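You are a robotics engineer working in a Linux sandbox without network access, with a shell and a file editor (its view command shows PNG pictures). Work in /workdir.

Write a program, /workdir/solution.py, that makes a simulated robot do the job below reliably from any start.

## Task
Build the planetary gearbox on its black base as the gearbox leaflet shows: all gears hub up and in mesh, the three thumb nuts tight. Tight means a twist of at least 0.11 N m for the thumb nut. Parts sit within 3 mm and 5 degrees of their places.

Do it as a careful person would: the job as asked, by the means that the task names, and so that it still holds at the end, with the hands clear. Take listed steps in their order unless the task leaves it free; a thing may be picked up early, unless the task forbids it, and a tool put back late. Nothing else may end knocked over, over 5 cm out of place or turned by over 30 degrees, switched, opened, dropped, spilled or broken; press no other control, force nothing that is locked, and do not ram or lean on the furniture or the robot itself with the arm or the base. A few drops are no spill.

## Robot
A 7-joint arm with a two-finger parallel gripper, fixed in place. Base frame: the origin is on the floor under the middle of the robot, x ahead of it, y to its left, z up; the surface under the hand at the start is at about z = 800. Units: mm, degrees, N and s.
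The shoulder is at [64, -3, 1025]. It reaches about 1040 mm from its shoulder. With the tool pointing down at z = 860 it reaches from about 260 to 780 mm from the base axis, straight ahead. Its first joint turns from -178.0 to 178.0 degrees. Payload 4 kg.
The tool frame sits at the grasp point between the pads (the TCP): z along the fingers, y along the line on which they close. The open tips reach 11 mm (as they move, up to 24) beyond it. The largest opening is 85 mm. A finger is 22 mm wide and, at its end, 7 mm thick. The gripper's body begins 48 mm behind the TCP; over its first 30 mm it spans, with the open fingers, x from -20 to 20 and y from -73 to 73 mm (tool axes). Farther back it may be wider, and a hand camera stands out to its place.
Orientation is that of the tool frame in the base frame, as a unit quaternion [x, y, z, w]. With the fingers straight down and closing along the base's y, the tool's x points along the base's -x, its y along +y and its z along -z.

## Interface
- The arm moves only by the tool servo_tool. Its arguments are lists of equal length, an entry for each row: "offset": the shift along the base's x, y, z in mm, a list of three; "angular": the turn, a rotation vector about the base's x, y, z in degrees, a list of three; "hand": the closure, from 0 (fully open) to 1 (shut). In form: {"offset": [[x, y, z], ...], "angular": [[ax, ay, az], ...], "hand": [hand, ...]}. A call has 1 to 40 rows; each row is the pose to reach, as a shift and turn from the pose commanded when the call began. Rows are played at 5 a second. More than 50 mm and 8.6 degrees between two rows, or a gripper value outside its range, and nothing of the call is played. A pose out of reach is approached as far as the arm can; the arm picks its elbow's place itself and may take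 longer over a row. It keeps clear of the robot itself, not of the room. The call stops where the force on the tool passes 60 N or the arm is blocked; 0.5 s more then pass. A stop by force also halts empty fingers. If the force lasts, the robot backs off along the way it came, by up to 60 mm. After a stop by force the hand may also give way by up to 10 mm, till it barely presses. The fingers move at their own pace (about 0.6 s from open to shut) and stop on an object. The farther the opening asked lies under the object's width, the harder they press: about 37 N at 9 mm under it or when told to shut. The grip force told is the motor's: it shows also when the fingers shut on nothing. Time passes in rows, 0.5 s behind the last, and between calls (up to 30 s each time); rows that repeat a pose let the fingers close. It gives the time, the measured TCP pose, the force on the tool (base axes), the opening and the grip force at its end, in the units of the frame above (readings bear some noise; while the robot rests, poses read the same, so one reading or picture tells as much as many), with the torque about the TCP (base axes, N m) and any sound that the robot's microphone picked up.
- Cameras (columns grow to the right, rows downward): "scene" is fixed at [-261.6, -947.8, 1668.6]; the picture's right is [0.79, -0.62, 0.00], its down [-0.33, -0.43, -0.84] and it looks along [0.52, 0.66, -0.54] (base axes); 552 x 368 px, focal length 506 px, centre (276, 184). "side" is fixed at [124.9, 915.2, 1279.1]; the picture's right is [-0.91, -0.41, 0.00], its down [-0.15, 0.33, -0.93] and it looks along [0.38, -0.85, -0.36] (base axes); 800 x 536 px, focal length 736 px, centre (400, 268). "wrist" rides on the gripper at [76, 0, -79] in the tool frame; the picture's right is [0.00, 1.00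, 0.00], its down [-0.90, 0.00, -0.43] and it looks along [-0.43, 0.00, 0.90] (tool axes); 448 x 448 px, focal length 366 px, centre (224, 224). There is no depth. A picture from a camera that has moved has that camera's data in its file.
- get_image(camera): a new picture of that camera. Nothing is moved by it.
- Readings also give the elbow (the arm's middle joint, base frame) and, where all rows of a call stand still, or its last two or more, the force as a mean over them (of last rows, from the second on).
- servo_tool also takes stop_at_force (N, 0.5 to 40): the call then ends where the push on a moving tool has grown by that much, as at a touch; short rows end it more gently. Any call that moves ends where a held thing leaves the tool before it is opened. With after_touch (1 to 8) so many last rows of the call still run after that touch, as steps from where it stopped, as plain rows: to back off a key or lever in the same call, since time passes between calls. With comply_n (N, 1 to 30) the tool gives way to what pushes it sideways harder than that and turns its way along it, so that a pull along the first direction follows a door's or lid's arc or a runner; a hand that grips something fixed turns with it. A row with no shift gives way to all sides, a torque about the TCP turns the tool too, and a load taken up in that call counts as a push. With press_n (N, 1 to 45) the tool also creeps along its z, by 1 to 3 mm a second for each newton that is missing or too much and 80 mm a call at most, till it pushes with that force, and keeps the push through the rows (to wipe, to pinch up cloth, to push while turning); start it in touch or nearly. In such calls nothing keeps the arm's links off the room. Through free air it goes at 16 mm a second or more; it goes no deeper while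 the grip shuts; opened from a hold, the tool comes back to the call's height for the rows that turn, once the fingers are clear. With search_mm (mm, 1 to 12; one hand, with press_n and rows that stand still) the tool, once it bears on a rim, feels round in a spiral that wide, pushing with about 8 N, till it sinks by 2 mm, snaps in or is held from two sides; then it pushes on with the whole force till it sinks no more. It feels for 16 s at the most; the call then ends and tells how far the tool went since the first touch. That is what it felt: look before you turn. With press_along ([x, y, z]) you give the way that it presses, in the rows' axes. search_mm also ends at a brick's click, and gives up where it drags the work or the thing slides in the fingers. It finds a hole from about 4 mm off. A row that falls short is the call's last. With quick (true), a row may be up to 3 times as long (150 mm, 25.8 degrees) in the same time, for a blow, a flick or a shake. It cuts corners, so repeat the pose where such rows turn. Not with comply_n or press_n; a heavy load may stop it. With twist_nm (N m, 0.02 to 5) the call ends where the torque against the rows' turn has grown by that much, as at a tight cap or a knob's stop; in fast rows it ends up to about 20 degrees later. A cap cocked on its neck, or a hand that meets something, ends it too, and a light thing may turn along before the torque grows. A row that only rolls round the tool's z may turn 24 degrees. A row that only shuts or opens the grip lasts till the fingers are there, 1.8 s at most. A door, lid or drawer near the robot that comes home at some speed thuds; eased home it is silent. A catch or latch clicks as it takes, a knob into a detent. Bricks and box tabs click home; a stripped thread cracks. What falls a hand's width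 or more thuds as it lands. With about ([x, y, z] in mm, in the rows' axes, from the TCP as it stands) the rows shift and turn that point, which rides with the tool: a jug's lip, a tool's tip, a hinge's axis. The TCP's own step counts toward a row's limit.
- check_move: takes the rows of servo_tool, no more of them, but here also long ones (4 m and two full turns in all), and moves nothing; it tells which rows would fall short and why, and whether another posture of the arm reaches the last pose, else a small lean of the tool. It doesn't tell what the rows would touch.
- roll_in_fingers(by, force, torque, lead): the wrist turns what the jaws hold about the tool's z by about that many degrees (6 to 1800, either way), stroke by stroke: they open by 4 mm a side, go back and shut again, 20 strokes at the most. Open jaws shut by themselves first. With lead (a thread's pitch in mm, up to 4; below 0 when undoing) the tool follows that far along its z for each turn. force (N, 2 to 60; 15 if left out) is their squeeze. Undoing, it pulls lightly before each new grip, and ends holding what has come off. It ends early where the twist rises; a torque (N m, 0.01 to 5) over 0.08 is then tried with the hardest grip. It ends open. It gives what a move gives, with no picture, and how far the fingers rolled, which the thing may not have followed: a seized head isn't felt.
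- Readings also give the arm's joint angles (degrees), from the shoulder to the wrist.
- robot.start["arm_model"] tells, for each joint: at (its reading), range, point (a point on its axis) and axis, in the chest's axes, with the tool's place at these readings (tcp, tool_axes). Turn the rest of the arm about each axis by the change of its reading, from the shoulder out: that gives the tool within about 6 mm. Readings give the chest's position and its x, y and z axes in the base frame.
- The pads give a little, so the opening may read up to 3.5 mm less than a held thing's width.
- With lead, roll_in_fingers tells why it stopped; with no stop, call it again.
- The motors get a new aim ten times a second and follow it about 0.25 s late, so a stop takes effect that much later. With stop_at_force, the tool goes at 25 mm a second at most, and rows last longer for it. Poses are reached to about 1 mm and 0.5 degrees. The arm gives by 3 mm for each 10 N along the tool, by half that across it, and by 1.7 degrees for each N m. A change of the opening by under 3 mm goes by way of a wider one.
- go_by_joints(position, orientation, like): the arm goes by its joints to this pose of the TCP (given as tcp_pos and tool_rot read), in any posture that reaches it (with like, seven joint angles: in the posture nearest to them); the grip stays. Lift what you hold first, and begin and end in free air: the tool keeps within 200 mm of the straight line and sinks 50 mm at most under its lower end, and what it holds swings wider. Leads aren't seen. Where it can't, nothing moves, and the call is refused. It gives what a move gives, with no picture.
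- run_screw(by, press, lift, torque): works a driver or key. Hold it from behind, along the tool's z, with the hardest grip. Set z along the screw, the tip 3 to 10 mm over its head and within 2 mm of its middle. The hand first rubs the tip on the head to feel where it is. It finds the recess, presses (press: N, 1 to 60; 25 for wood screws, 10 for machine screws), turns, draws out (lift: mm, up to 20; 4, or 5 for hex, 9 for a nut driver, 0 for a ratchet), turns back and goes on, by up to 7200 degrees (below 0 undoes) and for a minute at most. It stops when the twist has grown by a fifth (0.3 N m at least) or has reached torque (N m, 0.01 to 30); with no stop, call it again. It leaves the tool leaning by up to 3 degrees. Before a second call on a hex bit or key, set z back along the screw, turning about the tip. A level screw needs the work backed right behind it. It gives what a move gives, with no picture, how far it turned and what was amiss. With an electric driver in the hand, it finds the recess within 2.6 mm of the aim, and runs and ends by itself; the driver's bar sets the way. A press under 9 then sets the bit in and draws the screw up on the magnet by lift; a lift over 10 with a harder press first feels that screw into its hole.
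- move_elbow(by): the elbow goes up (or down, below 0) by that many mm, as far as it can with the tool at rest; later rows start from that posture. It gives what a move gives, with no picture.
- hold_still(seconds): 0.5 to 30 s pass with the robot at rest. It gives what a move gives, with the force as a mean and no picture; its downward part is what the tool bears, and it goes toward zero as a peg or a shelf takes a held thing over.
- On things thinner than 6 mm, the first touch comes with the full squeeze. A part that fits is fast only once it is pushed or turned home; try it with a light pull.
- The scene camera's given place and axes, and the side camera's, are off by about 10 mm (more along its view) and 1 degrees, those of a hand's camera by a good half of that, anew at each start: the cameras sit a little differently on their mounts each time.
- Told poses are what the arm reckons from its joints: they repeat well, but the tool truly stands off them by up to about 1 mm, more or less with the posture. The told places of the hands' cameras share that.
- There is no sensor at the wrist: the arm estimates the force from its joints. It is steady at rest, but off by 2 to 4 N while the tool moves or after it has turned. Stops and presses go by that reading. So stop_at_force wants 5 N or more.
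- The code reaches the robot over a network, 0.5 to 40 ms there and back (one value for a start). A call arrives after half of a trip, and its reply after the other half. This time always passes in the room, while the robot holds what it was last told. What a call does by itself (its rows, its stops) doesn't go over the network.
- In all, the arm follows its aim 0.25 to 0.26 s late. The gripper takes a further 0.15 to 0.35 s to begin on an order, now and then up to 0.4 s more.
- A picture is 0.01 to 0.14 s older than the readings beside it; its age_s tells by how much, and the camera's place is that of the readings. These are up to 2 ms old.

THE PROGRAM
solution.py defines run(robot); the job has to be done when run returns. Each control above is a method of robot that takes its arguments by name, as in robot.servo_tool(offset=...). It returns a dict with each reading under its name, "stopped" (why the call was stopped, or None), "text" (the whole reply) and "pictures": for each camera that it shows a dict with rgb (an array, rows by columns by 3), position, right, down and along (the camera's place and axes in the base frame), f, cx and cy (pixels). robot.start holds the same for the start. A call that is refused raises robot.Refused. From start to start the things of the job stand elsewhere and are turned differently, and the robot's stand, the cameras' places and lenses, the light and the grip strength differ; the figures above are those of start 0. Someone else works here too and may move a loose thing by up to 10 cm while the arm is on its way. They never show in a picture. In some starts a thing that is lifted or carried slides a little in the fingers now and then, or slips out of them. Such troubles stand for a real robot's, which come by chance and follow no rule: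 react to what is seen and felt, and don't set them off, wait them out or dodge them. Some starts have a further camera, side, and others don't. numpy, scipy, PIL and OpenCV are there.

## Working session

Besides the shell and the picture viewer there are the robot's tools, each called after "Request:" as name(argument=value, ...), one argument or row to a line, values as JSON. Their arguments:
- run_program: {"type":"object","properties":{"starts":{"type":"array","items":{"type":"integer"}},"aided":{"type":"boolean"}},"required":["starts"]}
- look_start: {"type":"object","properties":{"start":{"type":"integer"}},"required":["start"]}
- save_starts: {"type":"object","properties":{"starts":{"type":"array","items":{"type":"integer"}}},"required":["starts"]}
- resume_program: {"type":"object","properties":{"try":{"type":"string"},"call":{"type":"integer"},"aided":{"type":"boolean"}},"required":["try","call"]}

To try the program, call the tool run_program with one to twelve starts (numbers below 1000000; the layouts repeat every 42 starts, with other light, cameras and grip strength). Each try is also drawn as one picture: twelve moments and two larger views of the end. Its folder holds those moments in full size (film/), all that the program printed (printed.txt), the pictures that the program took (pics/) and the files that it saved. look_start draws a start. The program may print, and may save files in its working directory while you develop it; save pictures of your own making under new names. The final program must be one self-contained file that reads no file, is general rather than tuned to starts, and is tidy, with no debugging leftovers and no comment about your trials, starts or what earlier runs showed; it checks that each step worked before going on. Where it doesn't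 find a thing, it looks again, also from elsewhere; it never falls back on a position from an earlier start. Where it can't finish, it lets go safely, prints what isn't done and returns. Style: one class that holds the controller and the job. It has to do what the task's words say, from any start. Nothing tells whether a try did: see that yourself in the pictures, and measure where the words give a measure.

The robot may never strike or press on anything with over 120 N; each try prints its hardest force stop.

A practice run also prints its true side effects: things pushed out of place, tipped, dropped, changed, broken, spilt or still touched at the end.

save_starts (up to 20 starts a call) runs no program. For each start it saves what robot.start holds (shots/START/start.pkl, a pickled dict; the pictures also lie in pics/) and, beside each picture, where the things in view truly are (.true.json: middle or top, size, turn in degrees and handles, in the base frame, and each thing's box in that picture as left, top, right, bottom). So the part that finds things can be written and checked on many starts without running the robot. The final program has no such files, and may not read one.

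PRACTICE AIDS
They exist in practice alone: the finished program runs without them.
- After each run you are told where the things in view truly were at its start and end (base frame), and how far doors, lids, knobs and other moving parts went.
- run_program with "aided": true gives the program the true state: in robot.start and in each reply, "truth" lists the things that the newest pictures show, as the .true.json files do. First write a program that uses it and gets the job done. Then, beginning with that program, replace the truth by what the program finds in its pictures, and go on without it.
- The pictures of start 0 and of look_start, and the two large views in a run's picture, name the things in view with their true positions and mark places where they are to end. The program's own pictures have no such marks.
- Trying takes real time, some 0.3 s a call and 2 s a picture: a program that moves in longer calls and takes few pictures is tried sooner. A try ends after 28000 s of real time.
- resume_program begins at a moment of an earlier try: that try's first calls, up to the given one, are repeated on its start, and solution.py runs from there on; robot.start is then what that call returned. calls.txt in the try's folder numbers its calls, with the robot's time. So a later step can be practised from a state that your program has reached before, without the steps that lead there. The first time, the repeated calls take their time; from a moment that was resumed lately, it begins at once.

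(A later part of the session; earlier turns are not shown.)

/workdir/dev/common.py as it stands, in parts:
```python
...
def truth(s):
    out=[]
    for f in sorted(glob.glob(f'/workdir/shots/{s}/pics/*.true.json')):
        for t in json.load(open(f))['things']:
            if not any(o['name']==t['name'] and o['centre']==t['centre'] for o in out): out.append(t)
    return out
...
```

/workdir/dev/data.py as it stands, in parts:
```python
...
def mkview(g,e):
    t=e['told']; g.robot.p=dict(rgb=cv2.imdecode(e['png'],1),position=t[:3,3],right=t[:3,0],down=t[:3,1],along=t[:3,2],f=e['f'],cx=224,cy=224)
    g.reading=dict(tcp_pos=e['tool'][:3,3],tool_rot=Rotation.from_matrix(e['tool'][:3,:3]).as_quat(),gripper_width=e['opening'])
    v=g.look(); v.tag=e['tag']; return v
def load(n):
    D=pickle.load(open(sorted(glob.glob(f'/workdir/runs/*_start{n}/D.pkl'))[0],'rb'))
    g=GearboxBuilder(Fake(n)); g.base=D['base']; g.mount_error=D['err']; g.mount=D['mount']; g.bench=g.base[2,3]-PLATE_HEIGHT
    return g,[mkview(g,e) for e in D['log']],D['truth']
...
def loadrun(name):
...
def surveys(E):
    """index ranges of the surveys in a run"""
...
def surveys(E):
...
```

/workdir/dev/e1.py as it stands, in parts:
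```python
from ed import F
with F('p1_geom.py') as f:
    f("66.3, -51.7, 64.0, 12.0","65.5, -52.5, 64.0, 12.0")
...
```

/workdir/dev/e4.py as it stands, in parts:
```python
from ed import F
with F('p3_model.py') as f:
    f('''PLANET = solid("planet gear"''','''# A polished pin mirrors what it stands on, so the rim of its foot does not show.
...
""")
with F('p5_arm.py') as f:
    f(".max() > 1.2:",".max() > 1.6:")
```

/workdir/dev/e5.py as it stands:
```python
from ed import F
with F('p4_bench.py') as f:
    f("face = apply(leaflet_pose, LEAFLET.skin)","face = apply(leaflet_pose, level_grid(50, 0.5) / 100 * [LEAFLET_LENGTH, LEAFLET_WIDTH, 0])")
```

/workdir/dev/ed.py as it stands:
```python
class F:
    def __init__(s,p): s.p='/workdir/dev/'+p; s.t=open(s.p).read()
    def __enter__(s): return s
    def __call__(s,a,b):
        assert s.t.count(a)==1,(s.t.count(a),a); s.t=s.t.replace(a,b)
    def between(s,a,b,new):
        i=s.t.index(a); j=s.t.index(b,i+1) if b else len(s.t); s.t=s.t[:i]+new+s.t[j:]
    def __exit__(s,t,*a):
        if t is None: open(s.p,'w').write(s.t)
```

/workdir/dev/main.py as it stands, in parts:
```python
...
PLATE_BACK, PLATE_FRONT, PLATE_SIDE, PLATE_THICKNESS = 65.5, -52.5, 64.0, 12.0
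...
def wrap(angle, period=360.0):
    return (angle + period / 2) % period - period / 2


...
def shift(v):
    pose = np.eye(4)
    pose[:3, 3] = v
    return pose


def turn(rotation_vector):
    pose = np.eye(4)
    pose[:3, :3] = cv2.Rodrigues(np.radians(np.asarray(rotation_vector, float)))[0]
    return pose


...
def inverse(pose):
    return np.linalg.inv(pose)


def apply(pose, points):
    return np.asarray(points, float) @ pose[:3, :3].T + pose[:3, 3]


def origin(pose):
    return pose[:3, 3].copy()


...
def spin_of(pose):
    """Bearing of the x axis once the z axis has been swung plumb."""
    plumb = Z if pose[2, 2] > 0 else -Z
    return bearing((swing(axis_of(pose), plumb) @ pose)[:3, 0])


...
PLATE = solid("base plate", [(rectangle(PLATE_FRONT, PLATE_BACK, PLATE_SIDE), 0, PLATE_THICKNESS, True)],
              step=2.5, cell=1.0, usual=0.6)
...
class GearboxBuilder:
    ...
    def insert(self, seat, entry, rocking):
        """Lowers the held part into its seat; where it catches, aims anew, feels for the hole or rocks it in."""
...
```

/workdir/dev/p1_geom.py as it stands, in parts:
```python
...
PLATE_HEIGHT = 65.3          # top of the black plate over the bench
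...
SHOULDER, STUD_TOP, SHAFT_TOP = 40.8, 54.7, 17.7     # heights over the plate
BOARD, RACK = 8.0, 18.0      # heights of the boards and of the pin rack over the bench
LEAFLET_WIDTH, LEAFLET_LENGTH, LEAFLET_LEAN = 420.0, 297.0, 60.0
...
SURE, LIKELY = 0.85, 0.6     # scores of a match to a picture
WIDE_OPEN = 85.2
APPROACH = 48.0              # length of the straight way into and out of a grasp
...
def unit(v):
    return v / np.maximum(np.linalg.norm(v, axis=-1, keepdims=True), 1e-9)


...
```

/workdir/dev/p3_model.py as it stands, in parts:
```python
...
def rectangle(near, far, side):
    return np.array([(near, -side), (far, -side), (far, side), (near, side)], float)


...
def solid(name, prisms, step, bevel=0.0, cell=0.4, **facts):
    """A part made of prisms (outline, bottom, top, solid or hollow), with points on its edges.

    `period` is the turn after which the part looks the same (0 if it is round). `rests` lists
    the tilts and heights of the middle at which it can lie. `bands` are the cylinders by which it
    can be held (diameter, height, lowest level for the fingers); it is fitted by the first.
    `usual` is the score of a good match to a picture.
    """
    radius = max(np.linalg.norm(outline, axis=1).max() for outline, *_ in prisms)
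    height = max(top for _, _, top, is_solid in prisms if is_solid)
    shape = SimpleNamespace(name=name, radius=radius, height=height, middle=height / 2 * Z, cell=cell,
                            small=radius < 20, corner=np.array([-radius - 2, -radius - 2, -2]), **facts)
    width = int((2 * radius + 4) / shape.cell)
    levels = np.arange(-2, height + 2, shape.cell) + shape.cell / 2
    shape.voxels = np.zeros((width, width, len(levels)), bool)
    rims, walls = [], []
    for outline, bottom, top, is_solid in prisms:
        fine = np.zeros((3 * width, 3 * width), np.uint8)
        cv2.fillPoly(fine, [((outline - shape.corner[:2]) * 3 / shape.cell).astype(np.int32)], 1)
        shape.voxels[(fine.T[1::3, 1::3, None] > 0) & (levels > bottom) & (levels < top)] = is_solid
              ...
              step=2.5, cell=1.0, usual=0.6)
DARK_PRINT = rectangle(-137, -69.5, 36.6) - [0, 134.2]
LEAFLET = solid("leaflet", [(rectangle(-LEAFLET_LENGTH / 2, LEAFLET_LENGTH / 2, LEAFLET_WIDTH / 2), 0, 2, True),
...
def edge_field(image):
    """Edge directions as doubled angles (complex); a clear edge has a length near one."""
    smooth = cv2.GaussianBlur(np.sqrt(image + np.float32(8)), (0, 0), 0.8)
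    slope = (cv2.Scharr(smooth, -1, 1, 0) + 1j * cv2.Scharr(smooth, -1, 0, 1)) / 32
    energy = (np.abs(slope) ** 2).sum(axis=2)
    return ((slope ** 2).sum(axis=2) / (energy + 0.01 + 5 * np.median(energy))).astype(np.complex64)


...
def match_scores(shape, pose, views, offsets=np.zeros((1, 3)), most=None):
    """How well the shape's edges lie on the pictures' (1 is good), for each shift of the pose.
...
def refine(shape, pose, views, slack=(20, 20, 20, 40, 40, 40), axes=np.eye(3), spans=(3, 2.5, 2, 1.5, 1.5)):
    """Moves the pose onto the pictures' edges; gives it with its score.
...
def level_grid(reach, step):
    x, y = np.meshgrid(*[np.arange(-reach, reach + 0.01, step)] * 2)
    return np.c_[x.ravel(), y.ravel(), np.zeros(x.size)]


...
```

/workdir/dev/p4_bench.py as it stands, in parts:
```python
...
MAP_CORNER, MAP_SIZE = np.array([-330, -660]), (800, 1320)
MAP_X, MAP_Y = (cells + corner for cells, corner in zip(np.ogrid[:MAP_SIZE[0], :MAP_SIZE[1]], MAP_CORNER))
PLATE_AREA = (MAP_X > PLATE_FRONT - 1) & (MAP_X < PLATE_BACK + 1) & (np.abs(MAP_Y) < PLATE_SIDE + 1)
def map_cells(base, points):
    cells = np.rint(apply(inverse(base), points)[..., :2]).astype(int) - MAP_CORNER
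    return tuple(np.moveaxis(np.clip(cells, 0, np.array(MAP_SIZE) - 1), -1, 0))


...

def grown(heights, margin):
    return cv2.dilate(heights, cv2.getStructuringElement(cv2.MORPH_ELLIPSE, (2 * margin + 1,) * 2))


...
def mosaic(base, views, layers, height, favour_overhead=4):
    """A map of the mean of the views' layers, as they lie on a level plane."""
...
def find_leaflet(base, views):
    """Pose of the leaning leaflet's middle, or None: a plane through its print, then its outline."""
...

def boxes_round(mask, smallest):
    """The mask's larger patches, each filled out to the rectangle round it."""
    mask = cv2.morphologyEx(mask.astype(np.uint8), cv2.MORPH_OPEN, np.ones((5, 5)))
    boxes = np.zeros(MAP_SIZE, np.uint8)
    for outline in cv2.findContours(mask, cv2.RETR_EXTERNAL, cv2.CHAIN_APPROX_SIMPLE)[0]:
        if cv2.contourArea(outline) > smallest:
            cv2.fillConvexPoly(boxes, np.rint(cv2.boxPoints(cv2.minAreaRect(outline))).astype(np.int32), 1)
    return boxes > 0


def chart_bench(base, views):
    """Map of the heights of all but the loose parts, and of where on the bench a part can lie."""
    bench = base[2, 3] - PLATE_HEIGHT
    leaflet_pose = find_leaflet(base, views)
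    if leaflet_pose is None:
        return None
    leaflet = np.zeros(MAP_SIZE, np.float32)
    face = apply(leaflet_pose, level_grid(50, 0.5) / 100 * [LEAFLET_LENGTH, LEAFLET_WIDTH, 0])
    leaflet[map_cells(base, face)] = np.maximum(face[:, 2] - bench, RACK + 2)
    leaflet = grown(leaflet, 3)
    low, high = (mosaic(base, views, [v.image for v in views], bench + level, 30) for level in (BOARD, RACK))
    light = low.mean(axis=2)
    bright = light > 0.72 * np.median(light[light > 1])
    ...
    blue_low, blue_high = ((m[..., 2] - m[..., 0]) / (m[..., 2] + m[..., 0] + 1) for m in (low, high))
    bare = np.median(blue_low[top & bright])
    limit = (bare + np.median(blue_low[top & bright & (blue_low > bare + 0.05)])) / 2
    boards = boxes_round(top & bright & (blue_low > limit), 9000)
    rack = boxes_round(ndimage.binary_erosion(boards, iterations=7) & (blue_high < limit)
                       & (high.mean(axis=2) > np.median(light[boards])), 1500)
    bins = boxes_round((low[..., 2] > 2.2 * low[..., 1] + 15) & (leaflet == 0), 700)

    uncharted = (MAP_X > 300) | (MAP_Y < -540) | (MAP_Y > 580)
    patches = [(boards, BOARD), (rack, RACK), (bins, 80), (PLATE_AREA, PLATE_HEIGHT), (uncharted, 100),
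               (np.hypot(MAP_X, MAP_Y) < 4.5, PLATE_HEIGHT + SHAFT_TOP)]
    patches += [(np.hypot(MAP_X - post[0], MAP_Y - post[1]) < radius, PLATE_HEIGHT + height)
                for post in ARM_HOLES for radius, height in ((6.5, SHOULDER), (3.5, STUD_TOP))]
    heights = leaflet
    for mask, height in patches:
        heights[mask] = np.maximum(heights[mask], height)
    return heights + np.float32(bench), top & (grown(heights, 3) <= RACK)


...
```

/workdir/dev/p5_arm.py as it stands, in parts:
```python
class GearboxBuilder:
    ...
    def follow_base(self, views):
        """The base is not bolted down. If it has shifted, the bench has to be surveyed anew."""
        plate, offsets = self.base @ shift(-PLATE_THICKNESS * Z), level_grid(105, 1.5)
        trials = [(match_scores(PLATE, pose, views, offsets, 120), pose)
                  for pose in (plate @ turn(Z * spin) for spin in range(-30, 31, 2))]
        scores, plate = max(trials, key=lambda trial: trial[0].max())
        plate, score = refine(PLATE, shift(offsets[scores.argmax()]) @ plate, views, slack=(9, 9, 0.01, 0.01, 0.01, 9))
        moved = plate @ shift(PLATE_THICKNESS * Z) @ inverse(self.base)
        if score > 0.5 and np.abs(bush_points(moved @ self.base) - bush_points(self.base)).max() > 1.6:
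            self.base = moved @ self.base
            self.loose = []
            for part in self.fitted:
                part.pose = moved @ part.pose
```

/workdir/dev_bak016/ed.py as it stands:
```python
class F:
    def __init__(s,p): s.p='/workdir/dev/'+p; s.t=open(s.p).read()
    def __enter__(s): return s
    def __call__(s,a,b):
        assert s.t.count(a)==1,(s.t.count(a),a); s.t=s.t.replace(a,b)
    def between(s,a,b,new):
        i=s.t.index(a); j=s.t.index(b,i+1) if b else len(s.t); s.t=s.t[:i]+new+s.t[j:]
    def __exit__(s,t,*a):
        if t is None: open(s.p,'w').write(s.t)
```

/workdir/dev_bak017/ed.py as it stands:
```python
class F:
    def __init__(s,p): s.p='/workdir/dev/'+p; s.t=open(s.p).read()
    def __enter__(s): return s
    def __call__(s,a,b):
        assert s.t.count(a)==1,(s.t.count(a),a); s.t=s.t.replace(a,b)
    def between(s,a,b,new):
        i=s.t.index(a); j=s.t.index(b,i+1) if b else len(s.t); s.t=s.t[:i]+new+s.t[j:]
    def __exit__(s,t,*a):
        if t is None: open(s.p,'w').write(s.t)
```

View /tmp/a.png

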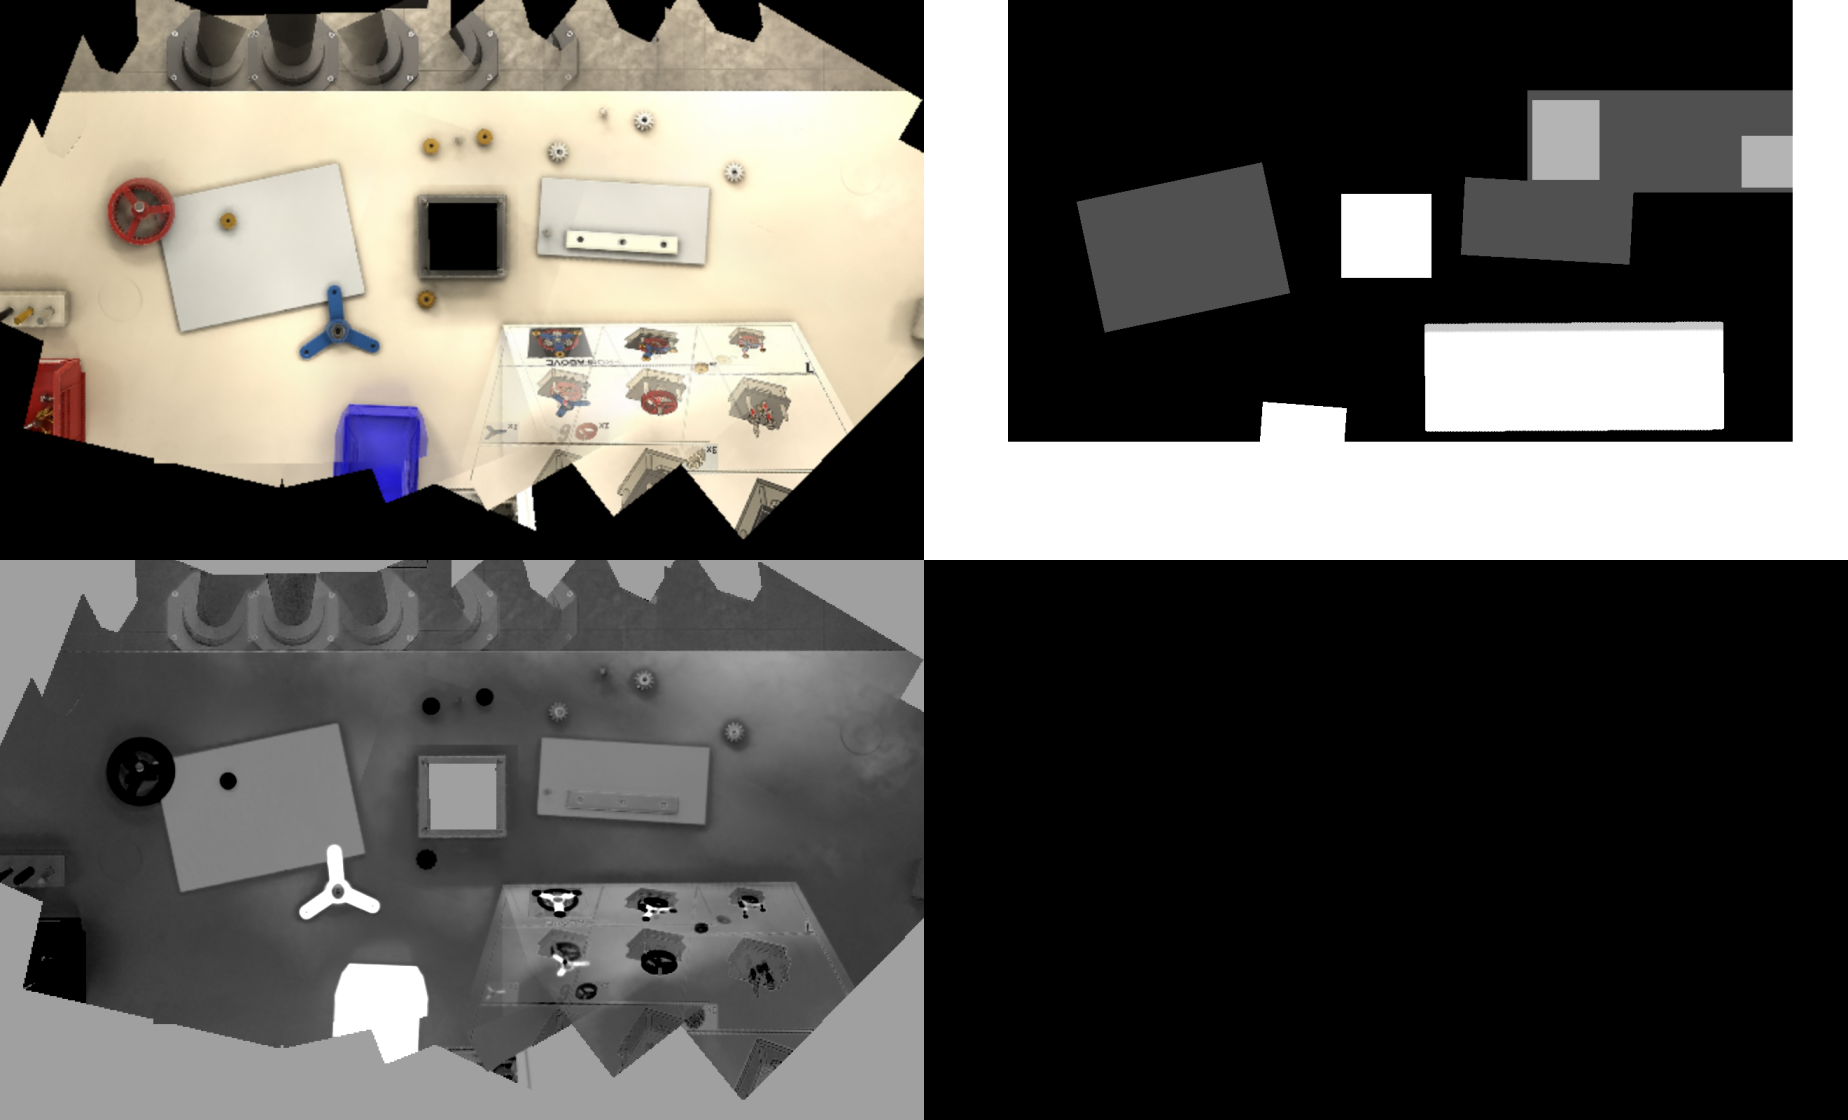

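```bash
cd /workdir/dev; export OMP_NUM_THREADS=1 OPENBLAS_NUM_THREADS=1; cat > t33.py <<'E'
from data import *
for s in range(42):
    T=truth(s); B=[t for t in T if t['name']=='gearbox base']
    if not B: continue
    b=shift(B[0]['centre'])@turn(Z*(B[0]['yaw']+90))@shift([-6.5,0,0])
    print(s,*[f"{t['name'][:4]} {apply(inverse(b),t['centre'])[:2].round()} {t['size']} {t['yaw']-B[0]['yaw']:.0f}" for t in sorted(T,key=lambda t:t['name']) if 'board' in t['name']])
L=[]
for f in sorted(glob.glob('/tmp/mos_*')):
    low,high,h,top,base=pickle.load(open(f,'rb')); L.append((np.percentile(low[top].astype(np.float32).max(1),90),f[9:-4]))
L.sort(); print([(int(a),b) for a,b in L[:3]+L[-8:]])
E
python3 t33.py
```

```text
0 gear [-62. 205.] [240.0, 110.0, 18.0] 2
1 gear [-24. 220.] [240.0, 110.0, 18.0] 0 ring [  -6. -255.] [270.0, 190.0, 8.0] 7
3 gear [-24. 220.] [240.0, 110.0, 18.0] 0 ring [ -34. -240.] [270.0, 190.0, 8.0] 0
5 gear [-20. 261.] [240.0, 110.0, 18.0] -1 ring [ -40. -246.] [270.0, 190.0, 8.0] -3
6 gear [-30. 214.] [240.0, 110.0, 18.0] -2 ring [ -34. -240.] [270.0, 190.0, 8.0] 0
7 gear [-48. 257.] [240.0, 110.0, 18.0] -4
8 gear [-24. 220.] [240.0, 110.0, 18.0] 0 ring [ -58. -258.] [270.0, 190.0, 8.0] -1
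9 ring [ -34. -240.] [270.0, 190.0, 8.0] 0
10 gear [-24. 220.] [240.0, 110.0, 18.0] 0
11 gear [-23. 219.] [240.0, 110.0, 18.0] 0
12 gear [ 26. 239.] [240.0, 110.0, 18.0] -1 ring [ -42. -238.] [270.0, 190.0, 8.0] -2
13 gear [-24. 220.] [240.0, 110.0, 18.0] 0
14 ring [ -28. -244.] [270.0, 190.0, 8.0] -3
15 ring [ -30. -253.] [270.0, 190.0, 8.0] 6
17 gear [-24. 220.] [240.0, 110.0, 18.0] 0
18 gear [-23. 219.] [240.0, 110.0, 18.0] 0
19 gear [-30. 217.] [240.0, 110.0, 18.0] -2
20 gear [ -2. 207.] [240.0, 110.0, 18.0] 2 ring [ -34. -240.] [270.0, 190.0, 8.0] 0
21
22 gear [-24. 220.] [240.0, 110.0, 18.0] 0
24 ring [ -38. -249.] [270.0, 190.0, 8.0] -13
25 ring [ -18. -249.] [270.0, 190.0, 8.0] 2
27 gear [ -8. 203.] [240.0, 110.0, 18.0] 0 ring [ -34. -240.] [270.0, 190.0, 8.0] 0
28
29
30 gear [-24. 220.] [240.0, 110.0, 18.0] 0
32 ring [ -24. -242.] [270.0, 190.0, 8.0] -1
34 gear [-24. 220.] [240.0, 110.0, 18.0] 0
35 gear [-24. 220.] [240.0, 110.0, 18.0] 0
36 ring [ -10. -251.] [270.0, 190.0, 8.0] -2
37 gear [-39. 211.] [240.0, 110.0, 18.0] 1
38 gear [-24. 220.] [240.0, 110.0, 18.0] 0 ring [ -34. -240.] [270.0, 190.0, 8.0] 0
41 ring [ -34. -240.] [270.0, 190.0, 8.0] 0
[(162, '012_start26'), (170, '014_start58'), (170, '022_start112'), (227, '017_start99'), (228, '022_start110'), (231, '022_start106'), (235, '013_start49'), (235, '014_start56'), (239, '016_start91'), (245, '014_start64'), (254, '022_start107')]
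```

```bash
cd /workdir/dev; export OMP_NUM_THREADS=1 OPENBLAS_NUM_THREADS=1; cat > t33.py <<'E'
from data import *
R=[]
for f in sorted(glob.glob('/tmp/mos_*')):
    low,high,h,top,base=pickle.load(open(f,'rb')); h=h.astype(np.float32)
    def rects(m): return [cv2.minAreaRect(c) for c in cv2.findContours(m.astype(np.uint8),cv2.RETR_EXTERNAL,cv2.CHAIN_APPROX_SIMPLE)[0] if cv2.contourArea(c)>500]
    B=rects((h>7)&(h<19)); K=rects((h>17)&(h<19))
    if len(K)!=1 or len(B)!=2: print(f,len(B),len(K)); continue
    b=min(B,key=lambda r:r[1][0]*r[1][1]); k=K[0]; a=np.radians(wrap(b[2],90))
    d=(complex(*k[0])-complex(*b[0]))*np.exp(-1j*a)
    R.append([d.imag,d.real,*sorted(k[1]),*sorted(b[1]),*sorted(max(B,key=lambda r:r[1][0]*r[1][1])[1])])
print(np.percentile(R,[0,10,50,90,100],axis=0))
E
python3 t33.py
```

```text
/tmp/mos_022_start107.pkl 2 2
[[ 29.    -1.02  22.   157.   109.   238.   188.   269.  ]
 [ 29.5   -0.5   22.   158.   109.   239.   189.   269.  ]
 [ 30.     0.    23.49 159.   110.   240.   191.07 271.21]
 [ 30.5    0.62  25.   160.42 111.07 241.65 192.   272.18]
 [ 31.     1.03  25.99 161.35 112.16 242.4  192.87 272.96]]
```

```bash
cd /workdir/dev; export OMP_NUM_THREADS=1 OPENBLAS_NUM_THREADS=1; cat > /tmp/e.py <<'E'
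import sys; sys.path.insert(0,'/workdir/dev')
from ed import F
with F('p3_model.py') as f:
    f("""DARK_PRINT =""",'''RING_BOARD = solid("ring board", [(rectangle(-95, 95, 135), 0, BOARD, True)], step=5.0, cell=2.0, usual=0.8)
GEAR_BOARD = solid("gear board",
                   [(rectangle(-55, 55, 120), 0, BOARD, True), (rectangle(18, 42, 80), BOARD, RACK, True)],
                   step=5.0, cell=2.0, usual=0.8)
DARK_PRINT =''')
    f("""    shape = SimpleNamespace(name=name, radius=radius, height=height, middle=height / 2 * Z, cell=cell,
""","""    shape = SimpleNamespace(name=name, prisms=prisms, radius=radius, height=height, middle=height / 2 * Z, cell=cell,
""")
with F('p4_bench.py') as f:
    f("def boxes_round",'''def find_board(shape, base, plan, views):
    """Pose of a board, or None; it is first sought in the plan, a map taken as a picture from far above."""
    camera = base @ shift((1e5 - PLATE_HEIGHT) * Z) @ turn(unit(X + Y) * 180)
    above = SimpleNamespace(camera=camera, f=1e5, centre=-MAP_CORNER[::-1], tool=camera, opening=0,
                            clear=plan.any(axis=2), field=cv2.blur(edge_field(plan).view("2f"), (3, 3)).view("F"))
    offsets = level_grid(150, 3)
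    poses = [base @ shift([-25, side, -PLATE_HEIGHT]) @ turn(Z * skew)
             for side in (-240, 240) for skew in np.arange(-30, 31, 1.5)]
    scores, pose = max(((match_scores(shape, p, [above], offsets, 150), p) for p in poses), key=lambda t: t[0].max())
    pose, score = refine(shape, shift(offsets[scores.argmax()]) @ pose, views, LEVEL_SLACK, spans=(5, 4, 3, 2, 1.5))
    print(shape.name[0],round(scores.max(),2),round(score,2),end=' ')
    return pose if score > 0.4 else None


def boxes_round''')
    f.between("    leaflet_pose = find_leaflet(base, views)\n","    uncharted =",'''    plan = mosaic(base, views, [view.image for view in views], bench + BOARD, 30)
    boards = [(shape, find_board(shape, base, plan, views)) for shape in (RING_BOARD, GEAR_BOARD)]
    leaflet_pose = find_leaflet(base, views)
    if leaflet_pose is None or any(pose is None for _, pose in boards):
        return None
    leaflet = np.zeros(MAP_SIZE, np.float32)
    face = apply(leaflet_pose, level_grid(50, 0.5) / 100 * [LEAFLET_LENGTH, LEAFLET_WIDTH, 0])
    leaflet[map_cells(base, face)] = np.maximum(face[:, 2] - bench, RACK + 2)
    leaflet = grown(leaflet, 3)
    light = plan.mean(axis=2)
    bright = light > 0.72 * np.median(light[light > 1])
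    front = np.argmax(bright.sum(axis=1) > 0.6 * np.maximum((light > 1).sum(axis=1), 500))
    top = (light > 1) & (leaflet == 0)
    top[:front + 4] = False
    bins = boxes_round((plan[..., 2] > 2.2 * plan[..., 1] + 15) & (leaflet == 0), 700)

''')
    f("""    patches = [(boards, BOARD), (rack, RACK), (bins, 80), (PLATE_AREA, PLATE_HEIGHT), (uncharted, 100),
               (np.hypot(MAP_X, MAP_Y) < 4.5, PLATE_HEIGHT + SHAFT_TOP)]
""","""    patches = [(bins, 80), (uncharted, 100), (PLATE_AREA, PLATE_HEIGHT),
               (np.hypot(MAP_X, MAP_Y) < 4.5, PLATE_HEIGHT + SHAFT_TOP)]
    patches += [(footprint(base, pose, outline), height)
                for shape, pose in boards for outline, _, height, _ in shape.prisms]
""")
    f("def grown(",'''def footprint(base, pose, outline):
    rows, columns = map_cells(base, apply(pose, np.c_[outline, np.zeros(len(outline))]))
    return cv2.fillConvexPoly(np.zeros(MAP_SIZE, np.uint8), np.c_[columns, rows].astype(np.int32), 1) > 0


def grown(''')
with F('p5_arm.py') as f:
    f("views, slack=(9, 9, 0.01, 0.01, 0.01, 9))","views, LEVEL_SLACK)")
with F('p1_geom.py') as f:
    f("WIDE_OPEN =","LEVEL_SLACK = (9, 9, 0.01, 0.01, 0.01, 9)    # how far a thing that lies flat may shift and turn\nWIDE_OPEN =")
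E
python3 /tmp/e.py; cat > t32.py <<'E'
from data import *
import time
for f in sorted(glob.glob('/tmp/mos_*'))[::-1]:
    n=f[9:-4]; low,high,h0,top0,base=pickle.load(open(f,'rb'))
    g,E=loadrun(n); a,b=surveys(E)[0]; V=[mkview(g,x) for x in E[a:b+1]]; bench=base[2,3]-PLATE_HEIGHT
    t=time.time(); print(n,end=' '); r=chart_bench(base,V)
    if r is None: print('NONE'); continue
    d=np.abs(r[0]-bench-h0)>1
    print(d.sum(),ndimage.binary_erosion(d).sum(),'front',np.argmax(r[1].any(1))-330,f'{time.time()-t:.0f}s',flush=True)
E
timeout 575 python3 t32.py
```

```text
022_start116 r 1.0 0.92 g 1.02 0.91 850 0 front -196 4s
022_start115 r 0.92 0.88 g 0.94 0.87 1099 0 front -196 4s
022_start114 r 0.77 0.74 g 0.94 0.88 998 0 front -196 4s
022_start113 r 0.92 0.8 g 0.98 0.82 1020 0 front -196 4s
022_start112 r 0.91 0.8 g 1.01 0.85 1352 0 front -197 4s
022_start111 r 0.92 0.78 g 0.99 0.77 1075 0 front -196 4s
022_start110 r 0.84 0.76 g 0.98 0.88 829 0 front -196 3s
022_start109 r 0.93 0.87 g 1.0 0.86 722 0 front -196 4s
022_start108 r 1.0 0.86 g 0.96 0.85 674 0 front -196 4s
022_start107 r 0.85 0.92 g 0.99 0.91 57783 56076 front -313 4s
022_start106 r 0.95 0.9 g 0.96 0.88 997 0 front -196 4s
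022_start105 r 0.89 0.84 g 0.87 0.84 296 0 front -196 4s
017_start99 r 0.83 0.64 g 0.91 0.83 805 0 front -196 4s
017_start98 r 0.85 0.8 g 1.0 0.87 972 0 front -196 4s
017_start97 r 0.86 0.89 g 0.91 0.85 1473 0 front -196 4s
017_start96 r 0.85 0.82 g 1.04 0.9 479 0 front -196 4s
017_start95 r 0.91 0.84 g 1.0 0.84 589 0 front -196 4s
017_start94 r 0.97 0.96 g 0.96 0.94 1082 0 front -196 4s
017_start104 r 0.87 0.81 g 1.06 0.84 456 0 front -196 4s
017_start103 r 0.88 0.84 g 1.01 0.89 792 0 front -197 4s
017_start102 r 0.86 0.82 g 1.03 0.87 916 0 front -197 4s
017_start101 r 0.87 0.81 g 0.94 0.83 1392 0 front -196 3s
017_start100 r 0.89 0.85 g 1.02 0.92 1107 0 front -196 3s
016_start93 r 0.92 0.84 g 1.0 0.85 504 0 front -196 4s
016_start92 r 0.92 0.85 g 0.95 0.81 624 0 front -197 4s
016_start91 r 0.91 0.85 g 0.98 0.9 1094 0 front -197 4s
016_start90 r 0.88 0.87 g 0.97 0.89 240 0 front -197 4s
016_start89 r 0.8 0.76 g 0.98 0.89 306 0 front -197 4s
016_start88 r 0.97 0.84 g 0.95 0.82 1079 0 front -196 4s
016_start87 r 0.88 0.77 g 1.0 0.9 967 0 front -196 4s
016_start86 r 0.83 0.78 g 0.96 0.9 777 0 front -196 4s
016_start85 r 0.85 0.82 g 0.92 0.82 1159 0 front -196 4s
016_start84 r 1.0 0.88 g 1.0 0.93 661 0 front -196 4s
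015_start77 r 0.95 0.92 g 0.95 0.86 1086 0 front -196 4s
015_start76 r 0.91 0.78 g 1.02 0.9 719 1 front -196 4s
015_start74 r 0.97 0.92 g 1.01 0.91 901 0 front -196 5s
015_start73 r 0.93 0.89 g 0.95 0.94 983 1 front -196 4s
015_start72 r 0.78 0.73 g 0.96 0.88 1267 0 front -196 5s
015_start71 r 0.95 0.85 g 1.02 0.89 1413 0 front -196 4s
015_start70 r 0.9 0.85 g 0.98 0.87 1040 0 front -197 4s
015_start69 r 0.88 0.82 g 0.94 0.81 777 0 front -197 4s
015_start67 r 0.96 0.86 g 1.01 0.9 844 0 front -197 4s
015_start66 r 1.01 0.89 g 0.97 0.83 792 0 front -196 4s
014_start65 r 0.87 0.87 g 0.99 0.9 276 0 front -196 4s
014_start64 r 0.96 0.83 g 0.99 0.9 1107 0 front -196 3s
014_start63 r 0.8 0.88 g 0.88 0.88 506 0 front -196 3s
014_start62 r 0.81 0.74 g 1.01 0.87 521 0 front -197 4s
014_start61 r 0.87 0.76 g 0.96 0.9 761 0 front -313 3s
014_start60 r 0.87 0.85 g 1.05 0.96 1082 0 front -196 3s
014_start58 r 0.92 0.78 g 0.97 0.89 428 0 front -197 4s
014_start56 r 0.78 0.79 g 1.03 0.92 722 0 front -196 4s
014_start46 r 0.99 0.83 g 0.93 0.81 1131 0 front -197 4s
014_start43 r 0.79 0.84 g 0.94 0.93 1231 0 front -198 4s
013_start68 r 0.79 0.76 g 0.96 0.86 868 0 front -197 4s
013_start62 r 0.8 0.76 g 1.03 0.85 582 0 front -197 3s
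013_start59 r 0.87 0.83 g 0.95 0.88 965 0 front -196 4s
013_start55 r 0.82 0.84 g 0.88 0.89 929 0 front -196 4s
013_start53 r 0.96 0.95 g 1.02 0.92 426 0 front -196 4s
013_start52 r 0.95 0.88 g 0.95 0.9 1128 0 front -196 4s
013_start49 r 0.9 0.84 g 0.97 0.92 402 0 front -196 4s
013_start48 r 0.91 0.79 g 0.99 0.83 1021 0 front -197 4s
013_start46 r 0.95 0.81 g 0.96 0.81 1191 0 front -197 4s
012_start5 r 0.8 0.8 g 1.0 0.91 762 0 front -196 4s
012_start41 r 1.07 0.93 g 1.0 0.9 809 0 front -196 4s
012_start40 r 0.81 0.75 g 0.86 0.82 996 0 front -196 4s
012_start33 r 0.75 0.8 g 1.01 0.85 1143 0 front -196 4s
012_start3 r 0.84 0.69 g 1.02 0.88 912 0 front -196 4s
012_start26 r 0.89 0.8 g 0.99 0.88 909 0 front -196 4s
012_start2 r 0.81 0.88 g 0.96 0.95 632 0 front -196 4s
012_start11 r 0.97 0.75 g 1.0 0.72 816 0 front -195 4s
012_start1 r 0.88 0.77 g 0.98 0.89 897 0 front -196 3s
```

```bash
cd /workdir/dev; export OMP_NUM_THREADS=1 OPENBLAS_NUM_THREADS=1; cat > /tmp/e.py <<'E'
import sys; sys.path.insert(0,'/workdir/dev')
from ed import F
with F('p4_bench.py') as f:
    f("""    print(shape.name[0],round(scores.max(),2),round(score,2),end=' ')
""","")
    f("""                            clear=plan.any(axis=2), field=cv2.blur(edge_field(plan).view("2f"), (3, 3)).view("F"))
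""","""                            clear=plan.any(axis=2), field=ndimage.uniform_filter(edge_field(plan), 3))
""")
    f.between("    light = plan.mean(axis=2)\n","    bins =","")
    f("top & (grown(heights, 3) <= RACK)","behind_front_edge(plan) & (grown(heights, 3) <= RACK)")
    f("def boxes_round",'''def behind_front_edge(plan):
    """What the plan shows behind the bench's front edge, which is its longest straight step in brightness."""
    light = np.log(plan.mean(axis=2) + 1)
    shown = ndimage.binary_erosion(light > 1, iterations=3)
    rise = (np.clip(np.gradient(light, axis=0), -0.04, 0.04) * shown * (MAP_X < PLATE_FRONT)).ravel()
    depths = (np.rint(MAP_X + slope * MAP_Y).astype(int) + MAP_SIZE[0] for slope in np.arange(-0.4, 0.4, 0.004))
    steps, depth = max(((np.abs(np.bincount(d.ravel(), rise)), d) for d in depths), key=lambda t: t[0].max())
    return shown & (depth > steps.argmax() + 5)


def boxes_round''')
E
python3 /tmp/e.py; sed -i "s/print(d.sum(),/print((r[1]!=top0).sum(),/" t32.py; timeout 575 python3 t32.py | awk '{printf "%s %s %s %s %s; ", substr($1,10),$2,$3,$5,$6}'
```

```text
116 2603 0 -194 5s; 115 3635 0 -193 5s; 114 2598 0 -194 5s; 113 2583 0 -194 5s; 112 3805 0 -196 5s; 111 2673 0 -196 5s; 110 3716 0 -193 5s; 109 1393 0 -195 6s; 108 301 0 -196 6s; 107 117725 56076 -193 5s; 106 2616 0 -194 5s; 105 2592 0 -194 6s; 99 3733 0 -193 5s; 98 3683 0 -193 6s; 97 345 0 -196 5s; 96 3725 0 -193 6s; 95 2554 0 -194 5s; 94 2577 0 -194 5s; 104 2581 0 -194 5s; 103 4749 0 -193 5s; 102 3706 0 -194 5s; 101 3697 0 -193 5s; 100 2594 0 -194 5s; 93 2592 0 -194 5s; 92 2679 0 -197 6s; 91 3738 0 -194 6s; 90 3583 0 -194 5s; 89 2429 0 -195 6s; 88 3705 0 -193 5s; 87 2605 0 -194 5s; 86 2457 0 -194 5s; 85 1405 0 -195 6s; 84 2586 0 -194 5s; 77 2608 0 -194 5s; 76 2598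 1 -194 5s; 74 3700 0 -193 5s; 73 3616 1 -193 5s; 72 3733 0 -193 5s; 71 2587 0 -194 5s; 70 3725 0 -194 5s; 69 3705 0 -194 5s; 67 3640 0 -194 5s; 66 1434 0 -195 5s; 65 2365 0 -194 5s; 64 2631 0 -194 4s; 63 3716 0 -193 4s; 62 2608 0 -195 5s; 61 115497 0 -194 5s; 60 3686 0 -193 5s; 58 2594 0 -195 5s; 56 2508 0 -196 5s; 46 3716 0 -194 5s; 43 3607 0 -195 4s; 68 3683 0 -194 4s; 62 3697 0 -194 4s; 59 2607 0 -194 4s; 55 374 0 -196 4s; 53 1454 0 -195 4s; 52 2606 0 -194 4s; 49 3699 0 -193 4s; 48 2536 0 -197 4s; 46 3719 0 -194 5s; 5 1314 0 -195 4s; 41 2615 0 -194 4s; 40 2585 0 -194 4s; 33 1823 0 -197 4s; 3 1827 0 -197 4s; 26 2651 0 -196 4s; 2 2449 0 -194 5s; 11 4030 0 -201 4s; 1 1735 0 -197 4s; 
```

```bash
cd /workdir/dev; export OMP_NUM_THREADS=1 OPENBLAS_NUM_THREADS=1; grep -hE "DROP (bear|ring)" -A14 ../runs/01[45]*/log.txt | grep -E "DROP" | cut -c1-120; for d in ../runs/01[3-7]* ../runs/022*; do grep -E "INSPECT .* (bear|ring)" $d/log.txt | awk -v d=$d '{for(i=1;i<=NF;i++) if($i=="tilt" && $(i+1)>12) print d,$0}' | cut -c1-150; done; tail -5 ../runs/015_start71/log.txt | cut -c1-150;  grep -A14 -m1 SURVEY ../runs/022_start111/log.txt | cut -c1-100; grep "INSPECT.*sun" ../runs/022_start111/log.txt
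```

```text
@1113 v351 DROP ring gear [ 1.41  7.45 77.11] 0.54
@1135 v356 DROP bearing bridge [  4.    47.56 102.46] 6.36
@542 v172 DROP ring gear [ 0.    0.   66.01] 3.94
../runs/022_start108 @329 v107 INSPECT False ring gear [464.15 104.12 844.95] tilt 90.09 score 0.28 was 1.11
  File "solution.py", line 1398, in fetch
    raise RuntimeError(f"the {shape.name} could not be taken and fitted")
RuntimeError: the bearing bridge could not be taken and fitted

   #1313 2373.7 go_by {} -> [414.6, 64.1, 1140.0] F[-1.4, 2.1, 1.9] T[-0.29, -0.15, -0.12] w44.8/0.0 q[9, 6, -1, 82, 0, 91, 0]  
@78 v35 SURVEY [] 
      ring gear [425. -70. 840.] t0 s1.15 
      bearing bridge [ 398. -245.  817.] t0 s1.09 
      thumb nut [ 525. -233.  815.] t5 s1.12 
      thumb nut [ 540. -126.  815.] t5 s1.09 
      thumb nut [574. -12. 815.] t2 s1.03 
      sun gear [623.  69. 809.] t0 s1.13 
      planet gear [407. 176. 810.] t1 s1.26 
      planet gear [519. 414. 818.] t1 s0.97 
      planet gear [491. 513. 809.] t1 s0.95 
      planet pin [527. 458. 815.] t1 s1.25 
      planet pin [603. 358. 815.] t1 s1.12 
      planet pin [494. 463. 815.] t1 s1.07
   #79 149.7 go_by {} -> [529.3, 459.4, 887.2] F[-0.5, -0.8, -1.1] T[0.27, -0.13, -0.1] w85.2/0.1 q[
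   #81 152.9 go_by {} -> [533.6, 462.3, 874.0] F[-0.1, -0.5, 0.5] T[-0.05, 0.07, 0.01] w85.2/0.0 q[4
@232 v87 INSPECT True sun gear [623.29  68.74 810.31] tilt 0.40 score 1.59 was 1.59
```

```bash
cd /workdir/dev; grep -E "VIEW_BASE|FIND_BASE" ../runs/022_start111/log.txt | cut -c1-110; for d in ../runs/01[67]* ../runs/022*; do echo -n "$(basename $d):$(grep VIEW_BASE $d/log.txt | sed 's/.*VIEW_BASE . //; s/tilt.*//' | uniq | wc -l) "; done; grep -E "LOWER|search" ../runs/022_start111/log.txt | cut -c1-100
```

```text
@28 v12 FIND_BASE [512.6  104.95 866.28] tilt 0.0 spin 0.1 [-0.76  1.81 16.15] [0.26 0.39 0.04]
@36 v16 VIEW_BASE 4 [512.6  104.95 866.28] tilt 0.0 spin 0.1 []
@111 v44 VIEW_BASE 4 [512.6  104.95 866.28] tilt 0.0 spin 0.1 []
@144 v53 VIEW_BASE 4 [512.6  104.95 866.28] tilt 0.0 spin 0.1 []
@175 v62 VIEW_BASE 4 [514.53 104.91 866.28] tilt 0.0 spin 0.2 []
@183 v66 VIEW_BASE 4 [512.66 104.93 866.28] tilt 0.0 spin 0.3 []
@259 v94 VIEW_BASE 4 [512.66 104.93 866.28] tilt 0.0 spin 0.3 []
@287 v103 VIEW_BASE 4 [512.66 104.93 866.28] tilt 0.0 spin 0.3 [6.3]
@317 v112 VIEW_BASE 4 [512.66 104.93 866.28] tilt 0.0 spin 0.3 [5.7, 8.3]
@348 v122 VIEW_BASE 4 [512.66 104.93 866.28] tilt 0.0 spin 0.3 [6.0, 8.7, 9.6]
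@420 v150 VIEW_BASE 4 [512.66 104.93 866.28] tilt 0.0 spin 0.3 [5.7, 8.3, 9.8]
@449 v159 VIEW_BASE 4 [512.66 104.93 866.28] tilt 0.0 spin 0.3 [5.3, 6.1, 9.3, 9.8]
@479 v168 VIEW_BASE 4 [512.66 104.93 866.28] tilt 0.0 spin 0.3 [3.9, 6.4, 11.1, 11.4]
@514 v177 VIEW_BASE 4 [512.66 104.93 866.28] tilt 0.0 spin 0.3 [4.8, 8.7, 11.5, 11.0]
@550 v186 VIEW_BASE 4 [512.66 104.93 866.28] tilt 0.0 spin 0.3 [5.5, 6.7, 10.1, 11.1]
@586 v195 VIEW_BASE 4 [512.66 104.93 866.28] tilt 0.0 spin 0.3 [4.9, 5.7, 9.6, 10.9]
016_start84:1 016_start85:2 016_start86:1 016_start87:1 016_start88:1 016_start89:2 016_start90:1 016_start91:1 016_start92:1 016_start93:1 017_start100:1 017_start101:1 017_start102:1 017_start103:1 017_start104:1 017_start94:1 017_start95:1 017_start96:1 017_start97:1 017_start98:1 017_start99:1 022_start105:1 022_start106:1 022_start107:1 022_start108:1 022_start109:1 022_start110:1 022_start111:3 022_start112:1 022_start113:1 022_start114:1 022_start115:1 022_start116:1 @99 v40 LOWER -0.11
@132 v49 LOWER 0.08
@163 v58 LOWER 0.03
@248 v90 LOWER -0.20
@276 v99 LOWER -0.16
@306 v108 LOWER -0.84
@409 v146 LOWER -0.13
@438 v155 LOWER 0.08
@468 v164 LOWER 1.06
@496 v173 LOWER 5.59
@532 v182 LOWER 6.34
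@568 v191 LOWER 5.99
```

```bash
cd /workdir/dev; export OMP_NUM_THREADS=1 OPENBLAS_NUM_THREADS=1; cat > t30.py <<'E'
from data import *
g,E=loadrun('022_start111'); g.base=E[50]['base']
plate=g.base@shift(-PLATE_THICKNESS*Z)
for a in (50,59,63):
    V=[mkview(g,e) for e in E[a:a+4]]
    q,s=refine(PLATE,plate,V,LEVEL_SLACK); print('plate',match_scores(PLATE,plate,V),origin(q)-origin(plate),spin_of(q),s)
    for v in V:
        q,s=refine(PLATE,plate,[v],LEVEL_SLACK,spans=(6,5,4,3,2,1.5)); print('   ',origin(q)-origin(plate),round(spin_of(q),2),round(s,2))
E
python3 t30.py; sed -n '/^   #16[4-9]/p;/^   #17[0-9]/p' ../runs/022_start111/log.txt | cut -c1-170
```

```text
plate [1.] [ 0.09 -0.15 -0.  ] 0.24976699111685147 1.0488791058375866
    [-0.2  -0.03 -0.  ] 0.15 0.57
    [-0.04 -1.15 -0.  ] 0.11 0.99
    [ 0.15 -0.13 -0.  ] 0.43 1.29
    [ 0.2   0.08 -0.  ] 0.07 1.26
plate [0.96] [ 0.16 -0.04 -0.  ] 0.23103357550537168 1.0020541949790864
    [-0.36  0.17 -0.  ] 0.24 0.65
    [ 0.17 -0.76 -0.  ] -0.0 1.02
    [ 0.1  -0.09 -0.  ] 0.4 1.23
    [ 0.13 -0.07 -0.  ] 0.09 1.27
plate [1.06] [ 0.05 -0.02 -0.  ] 0.311177394224682 1.0728230255420976
    [-0.04  0.15 -0.  ] 0.17 0.67
    [ 0.01 -0.55 -0.  ] -0.02 1.07
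    [-0.36  0.12 -0.  ] 0.42 1.27
    [ 0.27 -0.45 -0.  ] 0.08 1.28
   #164 311.1 servo 3r [0. 0. 0.] [-0.  0. -0.]  -> [488.9, 105.0, 897.0] F[-0.3, -0.3, 1.0] T[0.25, 0.09, 0.05] w12.5/0.0 q[14, 27, 0, 100, 0, 52, -10]  
   #165 312.6 servo 5r [ 0.08  0.01 48.  ] [-0.  0. -0.]  -> [489.1, 105.0, 944.8] F[1.7, -2.0, -0.7] T[0.32, 0.47, -0.1] w12.5/0.1 q[14, 24, 0, 96, 0, 60, -10]  
   #166 314.4 servo 3r [0. 0. 0.] [-0.  0. -0.]  -> [489.1, 105.0, 944.7] F[2.0, -2.2, -0.9] T[0.39, 0.56, -0.04] w85.2/0.1 q[14, 24, 0, 96, 0, 60, -10]  
   #167 315.3 servo 2r [ 0.  0. 15.] [-0.  0. -0.]  -> [489.2, 104.8, 959.6] F[0.4, -2.6, -1.3] T[0.47, 0.13, 0.06] w85.2/0.0 q[14, 23, 0, 94, 0, 63, -10]  
   #168 323.0 go_by {} -> [457.8, 125.5, 1021.0] F[1.1, -0.9, -0.9] T[0.21, 0.23, 0.24] w85.2/0.1 q[15, 13, -4, 97, 1, 65, 130]  
   #170 328.2 go_by {} -> [521.6, 141.5, 1026.8] F[-0.9, -1.4, 1.3] T[0.2, 0.04, 0.04] w85.2/0.1 q[18, 21, 1, 84, 0, 70, 42]  
   #172 333.0 go_by {} -> [536.9, 77.7, 1026.9] F[2.3, -1.8, -1.1] T[0.38, 0.63, 0.12] w85.2/0.0 q[10, 21, 2, 84, -1, 70, -40]  
   #174 338.2 go_by {} -> [473.7, 61.6, 1020.9] F[0.2, -0.8, 0.3] T[0.25, -0.04, 0.03] w85.2/0.1 q[10, 13, 3, 97, -1, 65, -129]  
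   #176 352.9 go_by {} -> [460.0, 125.7, 1021.2] F[1.0, -1.7, -0.3] T[0.52, 0.27, 0.12] w85.2/0.2 q[15, 13, -3, 96, 1, 66, 129]  
   #178 358.1 go_by {} -> [523.0, 141.0, 1026.8] F[1.3, 0.2, -0.4] T[0.15, 0.27, 0.08] w85.2/0.1 q[17, 22, 0, 84, 0, 70, 41]  
```

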